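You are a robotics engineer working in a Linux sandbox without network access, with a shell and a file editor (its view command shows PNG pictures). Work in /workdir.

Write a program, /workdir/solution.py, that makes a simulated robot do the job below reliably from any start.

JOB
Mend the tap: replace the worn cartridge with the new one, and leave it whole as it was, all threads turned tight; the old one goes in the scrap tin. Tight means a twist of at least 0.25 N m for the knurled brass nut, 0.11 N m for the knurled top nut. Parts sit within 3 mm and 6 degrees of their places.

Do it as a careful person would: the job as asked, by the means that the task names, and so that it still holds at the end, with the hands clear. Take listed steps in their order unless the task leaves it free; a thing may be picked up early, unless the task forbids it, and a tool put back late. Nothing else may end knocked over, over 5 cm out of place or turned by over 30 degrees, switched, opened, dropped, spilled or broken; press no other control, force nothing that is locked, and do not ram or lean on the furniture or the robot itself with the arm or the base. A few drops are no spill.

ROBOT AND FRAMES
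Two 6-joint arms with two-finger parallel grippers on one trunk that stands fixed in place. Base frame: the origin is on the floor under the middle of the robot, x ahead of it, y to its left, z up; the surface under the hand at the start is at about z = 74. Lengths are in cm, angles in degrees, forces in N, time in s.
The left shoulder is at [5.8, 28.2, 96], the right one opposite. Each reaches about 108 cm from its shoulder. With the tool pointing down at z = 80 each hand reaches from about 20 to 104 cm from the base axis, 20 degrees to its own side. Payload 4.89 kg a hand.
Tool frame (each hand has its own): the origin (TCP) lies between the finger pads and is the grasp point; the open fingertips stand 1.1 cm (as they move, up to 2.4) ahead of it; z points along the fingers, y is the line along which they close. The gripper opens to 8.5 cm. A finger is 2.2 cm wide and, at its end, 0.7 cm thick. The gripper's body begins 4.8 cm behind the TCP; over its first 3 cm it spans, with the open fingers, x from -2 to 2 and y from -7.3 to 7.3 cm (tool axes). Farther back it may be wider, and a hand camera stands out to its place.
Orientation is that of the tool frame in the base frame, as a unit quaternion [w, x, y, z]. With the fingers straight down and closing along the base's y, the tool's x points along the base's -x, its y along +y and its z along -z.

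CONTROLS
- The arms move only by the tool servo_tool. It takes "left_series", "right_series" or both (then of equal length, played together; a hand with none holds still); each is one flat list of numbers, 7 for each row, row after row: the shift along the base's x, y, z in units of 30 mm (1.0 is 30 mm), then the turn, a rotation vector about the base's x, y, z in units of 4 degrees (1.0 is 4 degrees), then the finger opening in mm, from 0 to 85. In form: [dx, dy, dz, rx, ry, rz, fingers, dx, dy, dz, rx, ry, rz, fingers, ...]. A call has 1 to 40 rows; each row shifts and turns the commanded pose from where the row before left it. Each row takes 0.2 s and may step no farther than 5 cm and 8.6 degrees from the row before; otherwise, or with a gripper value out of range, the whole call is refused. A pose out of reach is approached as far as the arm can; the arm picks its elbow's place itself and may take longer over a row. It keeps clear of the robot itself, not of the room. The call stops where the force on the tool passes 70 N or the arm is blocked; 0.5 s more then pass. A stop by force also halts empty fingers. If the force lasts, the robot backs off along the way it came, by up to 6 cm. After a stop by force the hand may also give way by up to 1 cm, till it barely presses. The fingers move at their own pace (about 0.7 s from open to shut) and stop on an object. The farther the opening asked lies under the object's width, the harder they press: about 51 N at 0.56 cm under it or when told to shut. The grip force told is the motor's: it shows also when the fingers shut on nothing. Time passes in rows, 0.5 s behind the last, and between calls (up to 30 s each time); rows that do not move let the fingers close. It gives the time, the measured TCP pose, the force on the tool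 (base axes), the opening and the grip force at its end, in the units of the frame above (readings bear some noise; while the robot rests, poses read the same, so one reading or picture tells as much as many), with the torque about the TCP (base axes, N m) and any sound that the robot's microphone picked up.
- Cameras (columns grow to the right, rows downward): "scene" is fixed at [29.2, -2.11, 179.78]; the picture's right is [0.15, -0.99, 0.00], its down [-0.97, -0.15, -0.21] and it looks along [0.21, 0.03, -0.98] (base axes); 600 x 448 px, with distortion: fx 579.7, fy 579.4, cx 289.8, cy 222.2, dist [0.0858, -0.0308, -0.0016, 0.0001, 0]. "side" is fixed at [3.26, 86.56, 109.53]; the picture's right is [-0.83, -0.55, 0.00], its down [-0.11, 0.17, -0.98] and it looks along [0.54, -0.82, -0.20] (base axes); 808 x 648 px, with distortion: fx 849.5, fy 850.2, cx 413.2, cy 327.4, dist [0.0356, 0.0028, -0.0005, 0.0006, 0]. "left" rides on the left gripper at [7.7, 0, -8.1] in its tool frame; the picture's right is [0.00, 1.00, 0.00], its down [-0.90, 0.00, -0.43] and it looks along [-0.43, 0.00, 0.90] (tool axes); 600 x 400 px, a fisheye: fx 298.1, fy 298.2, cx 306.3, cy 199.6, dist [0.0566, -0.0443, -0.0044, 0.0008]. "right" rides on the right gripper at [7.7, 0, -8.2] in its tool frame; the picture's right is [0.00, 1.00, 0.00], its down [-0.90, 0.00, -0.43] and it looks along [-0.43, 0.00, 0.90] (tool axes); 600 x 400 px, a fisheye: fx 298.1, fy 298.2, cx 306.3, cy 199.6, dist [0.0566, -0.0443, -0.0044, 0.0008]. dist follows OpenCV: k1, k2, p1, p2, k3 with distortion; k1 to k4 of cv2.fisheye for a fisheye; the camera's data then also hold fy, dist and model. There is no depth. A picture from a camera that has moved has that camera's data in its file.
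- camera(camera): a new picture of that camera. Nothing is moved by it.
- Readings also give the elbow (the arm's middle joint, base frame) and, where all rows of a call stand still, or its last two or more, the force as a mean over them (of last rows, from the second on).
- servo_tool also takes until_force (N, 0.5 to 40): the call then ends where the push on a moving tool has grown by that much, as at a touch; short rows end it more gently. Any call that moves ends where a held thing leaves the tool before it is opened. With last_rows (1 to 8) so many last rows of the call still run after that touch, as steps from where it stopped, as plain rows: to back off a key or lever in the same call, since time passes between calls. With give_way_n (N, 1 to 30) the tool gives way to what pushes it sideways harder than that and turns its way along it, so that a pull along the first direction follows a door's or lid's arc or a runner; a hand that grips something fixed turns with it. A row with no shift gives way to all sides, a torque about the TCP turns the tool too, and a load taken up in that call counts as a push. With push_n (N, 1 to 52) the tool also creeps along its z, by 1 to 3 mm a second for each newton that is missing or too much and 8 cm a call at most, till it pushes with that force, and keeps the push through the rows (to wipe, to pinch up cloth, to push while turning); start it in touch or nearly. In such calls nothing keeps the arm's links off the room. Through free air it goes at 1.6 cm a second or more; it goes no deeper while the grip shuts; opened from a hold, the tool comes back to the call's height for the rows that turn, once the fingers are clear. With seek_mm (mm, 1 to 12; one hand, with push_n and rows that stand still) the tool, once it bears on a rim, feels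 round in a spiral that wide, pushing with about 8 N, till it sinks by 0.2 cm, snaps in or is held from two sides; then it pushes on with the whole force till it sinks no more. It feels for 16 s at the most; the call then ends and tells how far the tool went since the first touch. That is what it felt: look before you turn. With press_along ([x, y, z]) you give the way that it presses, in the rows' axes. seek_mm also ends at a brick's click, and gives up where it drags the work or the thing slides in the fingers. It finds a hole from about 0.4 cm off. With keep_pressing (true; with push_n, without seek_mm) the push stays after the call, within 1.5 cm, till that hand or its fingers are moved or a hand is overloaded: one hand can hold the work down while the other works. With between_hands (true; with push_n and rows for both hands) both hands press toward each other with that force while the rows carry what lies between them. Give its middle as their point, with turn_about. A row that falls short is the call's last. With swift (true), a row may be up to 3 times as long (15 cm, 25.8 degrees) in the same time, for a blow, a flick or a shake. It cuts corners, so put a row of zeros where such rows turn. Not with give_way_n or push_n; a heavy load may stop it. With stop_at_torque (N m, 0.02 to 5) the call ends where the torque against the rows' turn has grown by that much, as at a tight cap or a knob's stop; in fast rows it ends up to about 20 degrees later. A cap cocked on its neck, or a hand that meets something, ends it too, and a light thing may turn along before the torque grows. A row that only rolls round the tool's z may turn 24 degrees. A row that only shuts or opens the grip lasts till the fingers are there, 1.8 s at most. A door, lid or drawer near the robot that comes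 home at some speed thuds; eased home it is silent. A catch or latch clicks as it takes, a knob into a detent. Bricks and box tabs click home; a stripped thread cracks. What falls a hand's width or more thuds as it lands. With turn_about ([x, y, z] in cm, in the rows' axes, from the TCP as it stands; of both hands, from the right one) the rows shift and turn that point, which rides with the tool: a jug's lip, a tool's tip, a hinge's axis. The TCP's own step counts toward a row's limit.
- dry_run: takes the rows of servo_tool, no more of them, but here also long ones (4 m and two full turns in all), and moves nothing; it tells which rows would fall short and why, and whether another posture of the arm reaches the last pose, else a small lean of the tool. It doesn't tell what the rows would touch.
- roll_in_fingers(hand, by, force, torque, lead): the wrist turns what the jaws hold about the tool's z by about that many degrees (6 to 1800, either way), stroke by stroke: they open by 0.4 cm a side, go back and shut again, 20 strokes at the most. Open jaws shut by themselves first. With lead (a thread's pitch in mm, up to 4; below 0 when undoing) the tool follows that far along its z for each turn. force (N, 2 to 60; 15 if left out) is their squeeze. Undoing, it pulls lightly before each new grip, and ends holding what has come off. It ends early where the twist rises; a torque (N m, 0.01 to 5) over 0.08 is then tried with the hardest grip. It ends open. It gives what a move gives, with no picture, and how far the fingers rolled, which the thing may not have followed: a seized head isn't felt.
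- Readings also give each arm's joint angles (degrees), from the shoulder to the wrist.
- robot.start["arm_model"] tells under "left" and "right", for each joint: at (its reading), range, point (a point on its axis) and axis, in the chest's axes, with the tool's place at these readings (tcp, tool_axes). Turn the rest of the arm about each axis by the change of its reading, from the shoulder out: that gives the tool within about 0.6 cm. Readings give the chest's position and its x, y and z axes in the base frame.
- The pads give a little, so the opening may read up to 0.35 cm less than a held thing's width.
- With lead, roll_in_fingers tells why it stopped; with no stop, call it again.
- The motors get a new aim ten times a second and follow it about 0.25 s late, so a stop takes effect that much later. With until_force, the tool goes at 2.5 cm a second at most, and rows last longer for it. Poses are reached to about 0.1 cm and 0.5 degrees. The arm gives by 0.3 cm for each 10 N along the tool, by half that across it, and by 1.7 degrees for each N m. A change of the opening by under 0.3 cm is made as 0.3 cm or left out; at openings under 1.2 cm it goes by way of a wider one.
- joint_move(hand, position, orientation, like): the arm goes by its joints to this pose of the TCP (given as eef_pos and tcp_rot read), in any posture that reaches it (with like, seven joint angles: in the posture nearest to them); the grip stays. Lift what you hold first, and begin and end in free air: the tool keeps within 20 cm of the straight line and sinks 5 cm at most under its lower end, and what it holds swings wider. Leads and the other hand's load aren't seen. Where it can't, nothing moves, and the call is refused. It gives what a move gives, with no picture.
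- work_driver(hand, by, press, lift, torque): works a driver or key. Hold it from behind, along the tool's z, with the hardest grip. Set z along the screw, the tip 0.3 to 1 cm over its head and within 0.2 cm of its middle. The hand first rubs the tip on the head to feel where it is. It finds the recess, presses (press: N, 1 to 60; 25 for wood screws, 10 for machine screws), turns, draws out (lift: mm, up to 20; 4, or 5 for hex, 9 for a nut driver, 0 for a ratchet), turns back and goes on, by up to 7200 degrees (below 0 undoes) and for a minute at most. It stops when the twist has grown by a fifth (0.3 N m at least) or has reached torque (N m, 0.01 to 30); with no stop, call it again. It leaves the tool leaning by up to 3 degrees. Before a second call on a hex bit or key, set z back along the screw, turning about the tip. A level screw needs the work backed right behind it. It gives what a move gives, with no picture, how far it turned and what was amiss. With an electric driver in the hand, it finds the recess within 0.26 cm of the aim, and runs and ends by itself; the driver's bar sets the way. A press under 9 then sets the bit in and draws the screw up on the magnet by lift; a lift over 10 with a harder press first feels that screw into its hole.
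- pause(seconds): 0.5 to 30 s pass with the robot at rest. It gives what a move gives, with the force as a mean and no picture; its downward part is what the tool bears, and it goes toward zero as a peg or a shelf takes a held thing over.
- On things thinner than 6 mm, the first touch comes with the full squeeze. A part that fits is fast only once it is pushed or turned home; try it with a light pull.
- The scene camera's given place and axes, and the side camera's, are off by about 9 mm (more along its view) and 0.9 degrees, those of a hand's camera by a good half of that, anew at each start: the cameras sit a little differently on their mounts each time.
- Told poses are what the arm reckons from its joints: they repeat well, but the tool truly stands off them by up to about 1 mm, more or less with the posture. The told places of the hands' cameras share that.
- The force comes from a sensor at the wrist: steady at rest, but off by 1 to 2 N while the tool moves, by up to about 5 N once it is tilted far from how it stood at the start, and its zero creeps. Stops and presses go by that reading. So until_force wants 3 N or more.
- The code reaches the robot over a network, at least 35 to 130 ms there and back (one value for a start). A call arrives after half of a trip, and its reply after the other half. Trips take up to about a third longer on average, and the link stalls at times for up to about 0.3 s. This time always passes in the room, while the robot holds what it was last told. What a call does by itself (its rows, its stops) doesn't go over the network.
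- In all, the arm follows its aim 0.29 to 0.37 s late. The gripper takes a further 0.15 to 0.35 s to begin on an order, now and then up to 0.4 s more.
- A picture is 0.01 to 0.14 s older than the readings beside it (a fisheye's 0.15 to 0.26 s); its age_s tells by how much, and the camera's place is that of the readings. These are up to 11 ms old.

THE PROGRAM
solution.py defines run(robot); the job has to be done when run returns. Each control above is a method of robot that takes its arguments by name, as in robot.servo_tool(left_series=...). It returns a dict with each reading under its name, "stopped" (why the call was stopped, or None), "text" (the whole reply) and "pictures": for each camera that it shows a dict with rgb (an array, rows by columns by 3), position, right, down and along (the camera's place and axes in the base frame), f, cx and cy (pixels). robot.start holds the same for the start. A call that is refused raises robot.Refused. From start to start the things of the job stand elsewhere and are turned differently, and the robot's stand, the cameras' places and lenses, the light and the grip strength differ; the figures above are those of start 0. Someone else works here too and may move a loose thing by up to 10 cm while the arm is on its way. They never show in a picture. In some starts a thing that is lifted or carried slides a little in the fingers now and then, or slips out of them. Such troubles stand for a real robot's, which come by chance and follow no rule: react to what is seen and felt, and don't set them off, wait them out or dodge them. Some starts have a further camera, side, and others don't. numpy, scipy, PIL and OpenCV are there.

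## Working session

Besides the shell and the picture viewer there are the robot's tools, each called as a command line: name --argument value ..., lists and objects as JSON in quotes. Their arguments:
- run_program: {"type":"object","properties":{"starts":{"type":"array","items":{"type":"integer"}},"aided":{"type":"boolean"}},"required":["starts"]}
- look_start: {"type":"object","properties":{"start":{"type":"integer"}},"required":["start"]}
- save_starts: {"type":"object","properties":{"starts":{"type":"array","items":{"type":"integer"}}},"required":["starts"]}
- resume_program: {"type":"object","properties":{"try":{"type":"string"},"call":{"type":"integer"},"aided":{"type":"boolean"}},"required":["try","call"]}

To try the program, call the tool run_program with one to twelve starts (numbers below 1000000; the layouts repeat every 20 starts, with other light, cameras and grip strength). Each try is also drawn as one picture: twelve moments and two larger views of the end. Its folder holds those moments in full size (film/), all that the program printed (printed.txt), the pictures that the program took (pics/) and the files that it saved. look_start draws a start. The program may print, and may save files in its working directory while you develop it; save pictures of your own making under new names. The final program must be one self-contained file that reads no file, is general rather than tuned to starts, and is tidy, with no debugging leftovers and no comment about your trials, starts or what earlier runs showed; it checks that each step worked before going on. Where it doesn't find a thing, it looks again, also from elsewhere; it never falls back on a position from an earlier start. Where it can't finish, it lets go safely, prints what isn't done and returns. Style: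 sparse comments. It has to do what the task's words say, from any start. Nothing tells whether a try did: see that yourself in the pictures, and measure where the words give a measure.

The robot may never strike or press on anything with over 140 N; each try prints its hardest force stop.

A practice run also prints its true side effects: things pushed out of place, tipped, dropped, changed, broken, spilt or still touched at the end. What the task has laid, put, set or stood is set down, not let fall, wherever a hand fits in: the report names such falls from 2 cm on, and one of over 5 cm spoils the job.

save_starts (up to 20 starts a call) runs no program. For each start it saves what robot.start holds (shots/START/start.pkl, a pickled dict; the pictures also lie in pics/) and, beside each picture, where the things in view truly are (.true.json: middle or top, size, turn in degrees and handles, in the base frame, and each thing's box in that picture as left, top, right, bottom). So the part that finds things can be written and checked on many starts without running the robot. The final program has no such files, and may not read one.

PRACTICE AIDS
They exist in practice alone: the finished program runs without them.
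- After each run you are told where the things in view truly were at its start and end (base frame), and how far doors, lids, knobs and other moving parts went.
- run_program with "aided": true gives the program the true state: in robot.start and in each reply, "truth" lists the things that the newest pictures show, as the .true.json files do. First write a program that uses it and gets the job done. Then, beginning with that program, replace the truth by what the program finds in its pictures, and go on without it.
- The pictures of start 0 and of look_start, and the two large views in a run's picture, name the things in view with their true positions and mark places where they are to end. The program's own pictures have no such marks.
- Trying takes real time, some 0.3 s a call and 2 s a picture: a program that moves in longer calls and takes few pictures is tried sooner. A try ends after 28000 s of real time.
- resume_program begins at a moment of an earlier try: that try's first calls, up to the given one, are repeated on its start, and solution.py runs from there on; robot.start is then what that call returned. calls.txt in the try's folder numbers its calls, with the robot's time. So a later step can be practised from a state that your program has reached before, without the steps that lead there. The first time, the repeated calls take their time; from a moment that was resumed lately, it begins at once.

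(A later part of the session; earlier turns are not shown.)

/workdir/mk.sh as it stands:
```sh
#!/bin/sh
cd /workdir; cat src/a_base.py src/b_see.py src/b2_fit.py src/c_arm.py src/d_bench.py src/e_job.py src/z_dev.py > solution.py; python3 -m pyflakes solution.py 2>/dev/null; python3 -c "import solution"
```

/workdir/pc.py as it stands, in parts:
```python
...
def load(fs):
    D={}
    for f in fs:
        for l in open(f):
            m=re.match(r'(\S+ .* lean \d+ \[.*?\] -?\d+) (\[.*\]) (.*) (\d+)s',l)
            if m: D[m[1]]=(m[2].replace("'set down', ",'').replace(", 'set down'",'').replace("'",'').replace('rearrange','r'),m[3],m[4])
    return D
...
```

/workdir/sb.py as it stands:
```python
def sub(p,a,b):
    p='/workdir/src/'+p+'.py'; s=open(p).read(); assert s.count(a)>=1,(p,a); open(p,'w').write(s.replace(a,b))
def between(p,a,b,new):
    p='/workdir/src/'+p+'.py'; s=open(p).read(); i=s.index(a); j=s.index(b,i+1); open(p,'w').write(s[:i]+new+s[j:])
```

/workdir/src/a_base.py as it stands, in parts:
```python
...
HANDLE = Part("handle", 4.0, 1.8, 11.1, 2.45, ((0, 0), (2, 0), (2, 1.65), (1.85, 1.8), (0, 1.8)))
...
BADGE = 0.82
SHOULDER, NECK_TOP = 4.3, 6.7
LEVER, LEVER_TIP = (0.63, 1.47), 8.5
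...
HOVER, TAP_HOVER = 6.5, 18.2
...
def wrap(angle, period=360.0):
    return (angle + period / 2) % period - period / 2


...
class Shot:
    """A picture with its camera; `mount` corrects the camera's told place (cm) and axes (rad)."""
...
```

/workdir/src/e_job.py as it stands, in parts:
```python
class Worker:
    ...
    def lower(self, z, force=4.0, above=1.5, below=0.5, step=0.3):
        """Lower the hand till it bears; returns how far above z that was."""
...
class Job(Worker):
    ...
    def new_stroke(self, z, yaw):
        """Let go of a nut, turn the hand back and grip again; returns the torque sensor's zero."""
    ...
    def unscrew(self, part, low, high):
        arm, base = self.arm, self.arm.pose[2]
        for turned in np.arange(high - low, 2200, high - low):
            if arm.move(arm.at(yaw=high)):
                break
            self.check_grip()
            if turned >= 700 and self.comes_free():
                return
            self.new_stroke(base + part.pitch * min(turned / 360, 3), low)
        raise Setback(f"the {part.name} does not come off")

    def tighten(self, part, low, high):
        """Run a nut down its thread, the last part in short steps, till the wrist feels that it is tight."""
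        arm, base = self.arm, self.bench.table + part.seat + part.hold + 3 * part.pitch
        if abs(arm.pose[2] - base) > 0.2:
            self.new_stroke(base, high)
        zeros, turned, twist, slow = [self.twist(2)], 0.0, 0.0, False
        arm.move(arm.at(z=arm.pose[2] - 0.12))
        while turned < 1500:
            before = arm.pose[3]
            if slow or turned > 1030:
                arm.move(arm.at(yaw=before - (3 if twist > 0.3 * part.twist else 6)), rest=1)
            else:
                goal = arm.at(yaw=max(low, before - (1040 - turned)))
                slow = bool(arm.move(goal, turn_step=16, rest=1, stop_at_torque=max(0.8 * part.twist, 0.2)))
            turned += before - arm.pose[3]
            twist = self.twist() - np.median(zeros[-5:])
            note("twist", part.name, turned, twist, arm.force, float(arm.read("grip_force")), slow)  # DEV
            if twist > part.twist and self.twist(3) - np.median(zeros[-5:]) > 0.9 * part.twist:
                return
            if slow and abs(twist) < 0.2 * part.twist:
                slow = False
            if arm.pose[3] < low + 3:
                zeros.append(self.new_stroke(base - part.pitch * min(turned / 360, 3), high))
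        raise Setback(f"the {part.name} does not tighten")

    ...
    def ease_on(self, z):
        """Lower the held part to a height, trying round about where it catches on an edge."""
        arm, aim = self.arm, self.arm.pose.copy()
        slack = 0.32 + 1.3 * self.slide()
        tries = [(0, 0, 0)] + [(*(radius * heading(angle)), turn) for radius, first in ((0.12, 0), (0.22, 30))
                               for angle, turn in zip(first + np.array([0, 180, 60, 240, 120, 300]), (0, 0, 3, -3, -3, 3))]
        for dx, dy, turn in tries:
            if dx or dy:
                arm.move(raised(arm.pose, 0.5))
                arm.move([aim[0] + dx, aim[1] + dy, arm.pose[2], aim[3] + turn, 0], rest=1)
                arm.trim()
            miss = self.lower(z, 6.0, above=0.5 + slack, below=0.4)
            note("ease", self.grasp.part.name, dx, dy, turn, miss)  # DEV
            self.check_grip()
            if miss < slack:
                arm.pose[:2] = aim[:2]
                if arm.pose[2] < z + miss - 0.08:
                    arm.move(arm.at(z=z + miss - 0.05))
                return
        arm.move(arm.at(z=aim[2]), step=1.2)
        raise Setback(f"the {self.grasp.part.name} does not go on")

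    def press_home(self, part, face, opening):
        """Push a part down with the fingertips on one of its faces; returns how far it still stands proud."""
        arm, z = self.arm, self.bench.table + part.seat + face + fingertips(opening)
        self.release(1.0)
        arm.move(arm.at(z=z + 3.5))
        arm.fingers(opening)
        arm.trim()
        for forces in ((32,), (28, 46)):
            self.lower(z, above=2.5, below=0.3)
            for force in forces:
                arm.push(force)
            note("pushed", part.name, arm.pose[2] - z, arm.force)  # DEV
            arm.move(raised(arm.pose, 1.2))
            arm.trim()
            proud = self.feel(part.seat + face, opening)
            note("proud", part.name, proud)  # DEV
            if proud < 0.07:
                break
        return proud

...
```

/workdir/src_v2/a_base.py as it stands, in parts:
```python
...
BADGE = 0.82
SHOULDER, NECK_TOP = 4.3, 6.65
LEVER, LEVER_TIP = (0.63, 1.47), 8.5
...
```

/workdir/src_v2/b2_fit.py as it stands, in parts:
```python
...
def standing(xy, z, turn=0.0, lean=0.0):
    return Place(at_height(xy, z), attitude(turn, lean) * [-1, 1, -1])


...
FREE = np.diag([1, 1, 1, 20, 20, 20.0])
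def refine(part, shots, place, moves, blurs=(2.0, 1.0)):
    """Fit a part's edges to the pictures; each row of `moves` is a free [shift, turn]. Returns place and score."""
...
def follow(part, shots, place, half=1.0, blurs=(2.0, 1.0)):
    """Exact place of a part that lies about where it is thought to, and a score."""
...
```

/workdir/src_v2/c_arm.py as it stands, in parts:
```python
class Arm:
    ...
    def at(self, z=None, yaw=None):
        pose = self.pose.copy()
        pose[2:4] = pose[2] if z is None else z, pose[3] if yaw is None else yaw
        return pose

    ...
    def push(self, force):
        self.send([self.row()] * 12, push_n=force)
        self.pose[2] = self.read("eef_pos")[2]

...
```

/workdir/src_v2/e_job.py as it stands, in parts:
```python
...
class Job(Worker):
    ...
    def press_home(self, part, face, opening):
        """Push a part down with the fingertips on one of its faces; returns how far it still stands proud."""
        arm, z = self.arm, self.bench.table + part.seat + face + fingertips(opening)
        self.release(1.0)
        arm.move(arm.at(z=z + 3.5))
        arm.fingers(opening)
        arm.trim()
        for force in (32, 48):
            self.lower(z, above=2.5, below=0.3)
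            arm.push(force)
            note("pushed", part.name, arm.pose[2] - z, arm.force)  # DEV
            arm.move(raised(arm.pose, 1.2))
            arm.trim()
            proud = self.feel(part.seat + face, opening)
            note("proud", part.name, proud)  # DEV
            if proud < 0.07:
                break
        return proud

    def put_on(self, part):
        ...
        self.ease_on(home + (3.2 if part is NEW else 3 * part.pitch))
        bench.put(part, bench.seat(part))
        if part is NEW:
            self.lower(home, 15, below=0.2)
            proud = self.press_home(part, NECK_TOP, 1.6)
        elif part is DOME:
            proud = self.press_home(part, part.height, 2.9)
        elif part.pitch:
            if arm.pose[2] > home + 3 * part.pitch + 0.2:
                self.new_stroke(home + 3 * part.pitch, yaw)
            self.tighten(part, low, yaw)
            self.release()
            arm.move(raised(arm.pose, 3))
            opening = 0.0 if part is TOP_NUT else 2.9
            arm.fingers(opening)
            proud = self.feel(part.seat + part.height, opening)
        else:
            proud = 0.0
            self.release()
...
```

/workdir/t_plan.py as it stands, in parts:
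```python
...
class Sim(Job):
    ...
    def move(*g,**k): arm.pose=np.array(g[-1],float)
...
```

resume_program --try "027_start206" --call 475 --aided true

```text
start 206: the program crashed; ended at 830 s after 2 calls; force stops 0; side effects: none; picture: runs/029_start206/film.png
truly, at the start (base frame, cm): new cartridge middle [72.0, 13.4, 78.6], turned -87.0 degrees; chrome handle middle [79.7, -2.0, 86.0], turned -90.0 degrees; chrome dome middle [83.0, -2.0, 83.3], turned -90.0 degrees; knurled top nut middle [83.0, -2.0, 87.7], turned -90.0 degrees; scrap tin top [77.0, -19.5, 74.4], turned -90.0 degrees; teal mailer left front ear middle [72.1, -40.5, 74.1], turned to -0.0 degrees (shut 90.0, open 0.0); scrap tin middle [77.0, -19.5, 75.4], turned -90.0 degrees; teal mailer left inner wall middle [80.6, -33.2, 74.1], turned to 0.0 degrees (shut 90.0, open 0.0); teal mailer left wall top middle [80.6, -36.4, 74.1], turned to 0.0 degrees (shut 90.0, open 0.0); teal mailer left outer wall middle [80.6, -39.7, 74.1], turned to -0.0 degrees (shut 90.0, open 0.0); teal mailer front wall middle [72.0, -52.0, 74.1], turned to 0.0 degrees (shut 90.0, open 0.0); teal mailer middle [80.6, -52.0, 74.1], turned -90.0 degrees; teal mailer left back ear middle [89.1, -40.5, 74.1], turned to 0.0 degrees (shut 90.0, open 0.0); leaflet middle [88.4, 28.8, 88.3], turned -86.0 degrees
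truly, at the end (base frame, cm): new cartridge middle [82.9, -2.0, 83.1], turned -88.0 degrees; chrome handle middle [79.7, -2.0, 86.0], turned -90.0 degrees; chrome dome middle [83.0, -2.0, 83.3], turned -91.0 degrees; knurled top nut middle [83.0, -2.0, 87.7], turned 40.0 degrees; worn cartridge middle [76.9, -19.5, 79.0], turned -75.0 degrees; scrap tin top [77.0, -19.5, 74.4], turned -90.0 degrees; scrap tin middle [77.0, -19.5, 75.4], turned -90.0 degrees; leaflet middle [88.4, 28.8, 88.3], turned -86.0 degrees; teal mailer left inner wall middle [80.6, -33.2, 74.1], turned to 0.0 degrees (shut 90.0, open 0.0); teal mailer left wall top middle [80.6, -36.4, 74.1], turned to 0.0 degrees (shut 90.0, open 0.0); teal mailer left outer wall middle [80.6, -39.7, 74.1], turned to -0.0 degrees (shut 90.0, open 0.0); teal mailer left back ear middle [89.1, -40.5, 74.1], turned to 0.0 degrees (shut 90.0, open 0.0); teal mailer left front ear middle [72.1, -40.5, 74.1], turned to -0.0 degrees (shut 90.0, open 0.0); wall lamp plug middle [99.8, 31.2, 112.2], turned -90.0 degrees; teal mailer left lid wing middle [97.7, -41.7, 74.1], turned to 0.0 degrees (shut 90.0, open 0.0)
truly, parts that move: teal mailer left front ear turns from 90 (shut) to 0 (open) degrees: -0 at the start, -0 to -0 on the way, -0 at the end; teal mailer left inner wall turns from 90 (shut) to 0 (open) degrees: 0 at the start, 0 to 0 on the way, 0 at the end; teal mailer left wall top turns from 90 (shut) to 0 (open) degrees: 0 at the start, 0 to 0 on the way, 0 at the end; teal mailer left outer wall turns from 90 (shut) to 0 (open) degrees: -0 at the start, -0 to -0 on the way, -0 at the end; teal mailer front wall turns from 90 (shut) to 0 (open) degrees: 0 at the start, 0 to 0 on the way, 0 at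 the end; teal mailer left back ear turns from 90 (shut) to 0 (open) degrees: 0 at the start, 0 to 0 on the way, 0 at the end; teal mailer left lid wing turns from 90 (shut) to 0 (open) degrees: 0 at the start, 0 to 0 on the way, 0 at the end; teal mailer back wall turns from 90 (shut) to 0 (open) degrees: -0 at the start, -0 to -0 on the way, -0 at the end
{'right_eef_pos': [83.0, -1.97, 89.29], 'right_ft_force': [-0.3, 0.0, 9.2], 'right_wrist_torque': [-0.03, 0.0, 0.07], 'right_finger_gap': 2.48, 'right_grip_force': 25.4}
Traceback (most recent call last):
  File "solution.py", line 4, in run
    robot.servo_tool(right_series=[0, 0, 1, 0, 0, 0, 40] * 2 + [-1, -1, 1, 0, 0, 0, 40] * 3)
    ~~~~~~~~~~~~~~~~^^^^^^^^^^^^^^^^^^^^^^^^^^^^^^^^^^^^^^^^^^^^^^^^^^^^^^^^^^^^^^^^^^^^^^^^
Refused: row 3 steps farther than a row can; nothing moved
```

```bash
cd /workdir && python3 - <<'E'
from sb import *
sub('e_job','''        arm, base = self.arm, self.arm.pose[2]
        zeros, turned, twist, slow = [self.twist(2)], 0.0, 0.0, False
        arm.move(arm.at(z=base - 0.12))
''','''        arm, base = self.arm, self.bench.table + part.seat + part.hold + 3 * part.pitch
        if abs(arm.pose[2] - base) > 0.2:
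            self.new_stroke(base, high)
        zeros, turned, twist, slow = [self.twist(2)], 0.0, 0.0, False
        arm.move(arm.at(z=arm.pose[2] - 0.12))
''')
sub('e_job','''            if arm.pose[2] > home + 3 * part.pitch + 0.2:
                self.new_stroke(home + 3 * part.pitch, yaw)
''','')
sub('e_job','''                arm.pose[:2] = aim[:2]
                return
''','''                arm.pose[:2] = aim[:2]
                if arm.pose[2] < z + miss - 0.08:
                    arm.move(arm.at(z=z + miss - 0.05))
                return
''')
sub('e_job','''        for force in (32, 48):
            self.lower(z, above=2.5, below=0.3)
            arm.push(force)
''','''        for forces in ((32,), (28, 46)):
            self.lower(z, above=2.5, below=0.3)
            for force in forces:
                arm.push(force)
''')
sub('a_base','SHOULDER, NECK_TOP = 4.3, 6.65','SHOULDER, NECK_TOP = 4.3, 6.7')
E
./mk.sh; grep -n NECK_TOP src/*.py; grep -h 'proud new' runs/02[4-8]*/log.txt | awk '{print $NF}' | sort -n | tr '\n' ' '; echo; grep -h 'proud dome' runs/02[4-8]*/log.txt | awk '{print $NF}' | sort -n | tr '\n' ' '; echo; grep -h 'ease top' runs/02[4-8]*/log.txt | awk '{print $NF}' | sort -n | tr '\n' ' '; echo;  grep -h 'ease brass' runs/02[4-8]*/log.txt | awk '{print $NF}' | sort -n | tr '\n' ' '; echo
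python3 - <<'E'
from hn import *
import re
for d in sorted(glob.glob('runs/02[5-8]_*')):
    fs=glob.glob(d+'/*after_handle.pk')
    if not fs: continue
    P=pk.load(fs[-1]); t=[t for t in P['truth'] if 'handle' in t['name']]; tap=P['pose'][:2]
    shot=Shot(P,P['mount']); seat=standing(tap,P['pose'][2]-TAP_HOVER+HANDLE.seat,180)
    p,s=follow(HANDLE,[shot],seat,0.2); q,s2=refine(HANDLE,[shot],p,FREE[[2,4,5]])
    print(d[5:],t and t[0]['yaw']+90,'%.1f %.2f | %.1f %.2f'%(wrap(p.turn-180),s,wrap(q.turn-180),s2),round(P['pose'][3]))
E
```

```text
src/a_base.py:37:SHOULDER, NECK_TOP = 4.3, 6.7
src/e_job.py:822:            proud = self.press_home(part, NECK_TOP, 1.6)
-0.00 -0.00 0.01 0.01 0.01 0.01 0.02 0.02 0.02 0.03 0.03 0.03 0.03 0.04 0.04 0.04 0.04 0.04 0.05 0.05 0.06 0.06 0.06 0.06 0.07 0.07 0.07 0.07 0.07 0.08 0.08 0.08 
-0.04 -0.03 -0.02 -0.02 -0.02 -0.01 -0.01 -0.00 -0.00 -0.00 -0.00 -0.00 -0.00 -0.00 -0.00 0.01 0.01 0.01 0.01 0.01 0.01 0.01 0.02 0.02 0.02 0.02 0.02 0.04 0.12 
-0.08 -0.05 -0.05 -0.04 -0.02 -0.02 -0.02 -0.01 -0.01 0.00 0.00 0.00 0.00 0.00 0.01 0.01 0.01 0.01 0.02 0.02 0.02 0.02 0.02 0.03 0.06 0.06 0.08 0.67 
-0.02 -0.01 -0.01 -0.01 -0.01 0.00 0.00 0.01 0.01 0.01 0.01 0.03 0.03 0.03 0.03 0.04 0.04 0.05 0.05 0.05 0.05 0.05 0.05 0.05 0.06 0.06 0.06 0.08 0.08 0.37 0.40 0.41 0.44 0.44 0.46 0.49 0.50 0.58 0.59 0.60 0.66 0.80 0.80 
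025_start111 0.0 -0.2 0.46 | -0.2 0.46 28
025_start117 0.0 1.8 0.43 | 0.3 0.44 28
025_start120 1.0 0.9 0.47 | 1.6 0.48 28
025_start121 2.0 3.9 0.42 | 2.8 0.46 15
025_start122 0.0 -0.4 0.45 | -0.2 0.47 15
025_start124 0.0 -0.3 0.43 | -0.8 0.47 15
025_start126 0.0 -0.1 0.43 | 0.6 0.43 -28
025_start129 0.0 -0.4 0.42 | 0.6 0.50 -28
025_start132 1.0 0.3 0.40 | -0.1 0.47 15
025_start133 0.0 -0.6 0.47 | -0.9 0.48 28
025_start134 0.0 0.3 0.41 | -2.4 0.42 28
025_start135 -1.0 -0.7 0.44 | -0.2 0.52 0
026_start140 0.0 -2.7 0.41 | -1.6 0.48 -15
026_start143 0.0 -1.2 0.44 | -1.4 0.48 15
026_start146 -1.0 -0.6 0.42 | -0.0 0.42 28
026_start148 -3.0 -3.3 0.46 | -3.4 0.47 28
026_start150 -1.0 -1.4 0.45 | -1.2 0.44 15
026_start152 0.0 1.7 0.44 | 1.2 0.45 15
026_start158 0.0 -0.7 0.43 | -0.9 0.44 28
028_start203 0.0 -0.4 0.43 | -0.8 0.45 15
028_start206 0.0 2.2 0.45 | 1.5 0.46 28
028_start226 0.0 -0.1 0.42 | 0.8 0.44 28
```

```bash
cd /workdir && ls && cat mk.sh fin.sh && wc -l src/* && cat src/z_dev.py
```

```text
cl.py
dev.py
dr.py
ds.pkl
ds.py
ed1.py
ed2.py
ed3.py
ed4.py
ed5.py
ed6.py
fin.sh
hn.py
lg.py
mk.sh
mont.py
moved.py
o0.txt
o1.txt
ov.py
p10.txt
p11.txt
pc.py
pics
pk.py
probe.py
ps.py
q10.txt
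q11.txt
runs
sb.py
see.py
see2.py
shots
slides.py
sm.py
solution.py
src
src_v1
src_v2
start0
t1.py
t_acc.py
t_d3.py
t_dbg.py
t_dbg2.py
t_h.py
t_h2.py
t_h3.py
t_h4.py
t_l.py
t_l2.py
t_l3.py
t_neck.py
t_ov.py
t_plan.py
t_plan2.py
t_prof.py
t_r.py
t_sd.py
t_se.py
t_se2.py
t_sp.py
t_tin.py
t_w.py
t_x.py
tl.py
v
#!/bin/sh
cd /workdir; cat src/a_base.py src/b_see.py src/b2_fit.py src/c_arm.py src/d_bench.py src/e_job.py src/z_dev.py > solution.py; python3 -m pyflakes solution.py 2>/dev/null; python3 -c "import solution"
#!/bin/sh
cd /workdir; cat src/a_base.py src/b_see.py src/b2_fit.py src/c_arm.py src/d_bench.py src/e_job.py | grep -v '# DEV$' > solution.py
python3 -m pyflakes solution.py; python3 -c "import solution"; wc -l solution.py; grep -n 'note(\|snap(\|DEV' solution.py
  139 src/a_base.py
  217 src/b2_fit.py
  197 src/b_see.py
  146 src/c_arm.py
  268 src/d_bench.py
  889 src/e_job.py
   50 src/z_dev.py
    7 src/z_scen.py
   43 src/z_survey.py
 1956 total


# ---------------- development hooks ----------------
import pickle, sys, traceback, time as _time
np.set_printoptions(suppress=True, precision=2, linewidth=250)
_log = None; _S = dict(n=0, truth={}, clock=0, tag='')
def note(*a):
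    global _log
    if _log is None: _log = open('log.txt', 'w')
    print('[%6.1f]' % _S['clock'], *[('%.2f' % x if isinstance(x, float) else x) for x in a], file=_log, flush=True)
def _look(self):
    r = self.robot.camera(camera=self.side); P = dict(r['pictures'][self.side])
    f = sys._getframe(1); who = f.f_code.co_name
    part = f.f_locals.get('part') or f.f_back.f_locals.get('part'); tag = '%03d_%s%s' % (_S['n'], _S['tag'] or who, '_' + part.name.split()[0] if isinstance(part, Part) else ''); _S['n'] += 1; _S['tag'] = ''
    rgb = P.pop('rgb'); P.update(png=cv2.imencode('.png', rgb)[1], truth=r.get('truth'), pose=self.measured(), mount=self.mount, gap=self.gap, side=self.side, clock=_S['clock'])
    pickle.dump(P, open(tag + '.pk', 'wb'))
    ch = []
    for t in r.get('truth') or []:
        if 'centre' in t and 'yaw' in t and not any(w in t['name'] for w in ('mailer', 'lamp')):
            v = (*t['centre'], t['yaw'], t.get('tilt'))
            if _S['truth'].get(t['name']) != v: _S['truth'][t['name']] = v; ch.append('%s%s' % (t['name'].replace('knurled ', '').replace('chrome ', ''), v))
    note('  pic', tag, self.measured(), *ch)
    return Shot(r['pictures'][self.side], self.mount)
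Arm.look = _look
_send = Arm.send
def _send2(self, rows, **o):
    try: return _send(self, rows, **o)
    finally:
        _S['clock'] = self.reply.get('clock', 0); st = self.reply.get('stopped'); h = [l for l in self.reply.get('text', '').split('\n') if 'heard' in l]
        if (st and 'as much as was asked' not in st) or h: note('  !!', (st or '')[:110], h, self.measured(), self.gap, self.force)
Arm.send = _send2
def _snap(self, what, part):
    _S['tag'] = what; return self.arm.look()
Worker.snap = _snap
STRESS = 0.0; STRESS_MAX = 3; STRESS_SEED = 2; STRESS_PARTS = None
_init = Worker.__init__
def _init2(self, robot):
    _init(self, robot); _S['job'] = self; _S['rng'] = np.random.default_rng([STRESS_SEED, int(robot.start['pictures']['scene']['rgb'].sum())]); _S['drops'] = 0
Worker.__init__ = _init2
def _send3(self, rows, **o):
    job = _S['job']; g = job.grasp
    if STRESS and g and not o and g.part not in job.bench.places and _S['drops'] < STRESS_MAX and len(rows) > 3 and (not STRESS_PARTS or g.part in STRESS_PARTS):
        hits = np.flatnonzero(_S['rng'].random(len(rows) - 2) < STRESS)
        if len(hits):
            k = hits[0]; _S['drops'] += 1; rows = [list(r) for r in rows[:k + 3]]
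            for r in rows[k:]: r[6] = 10 * (g.width + 0.5)
            _send2(self, rows); self.pose = self.measured(); note('INJECT', g.part.name, self.pose - [*job.bench.tap, 0, 0])
            raise Setback('it slipped out of the fingers')
    return _send2(self, rows, **o)
Arm.send = _send3
```

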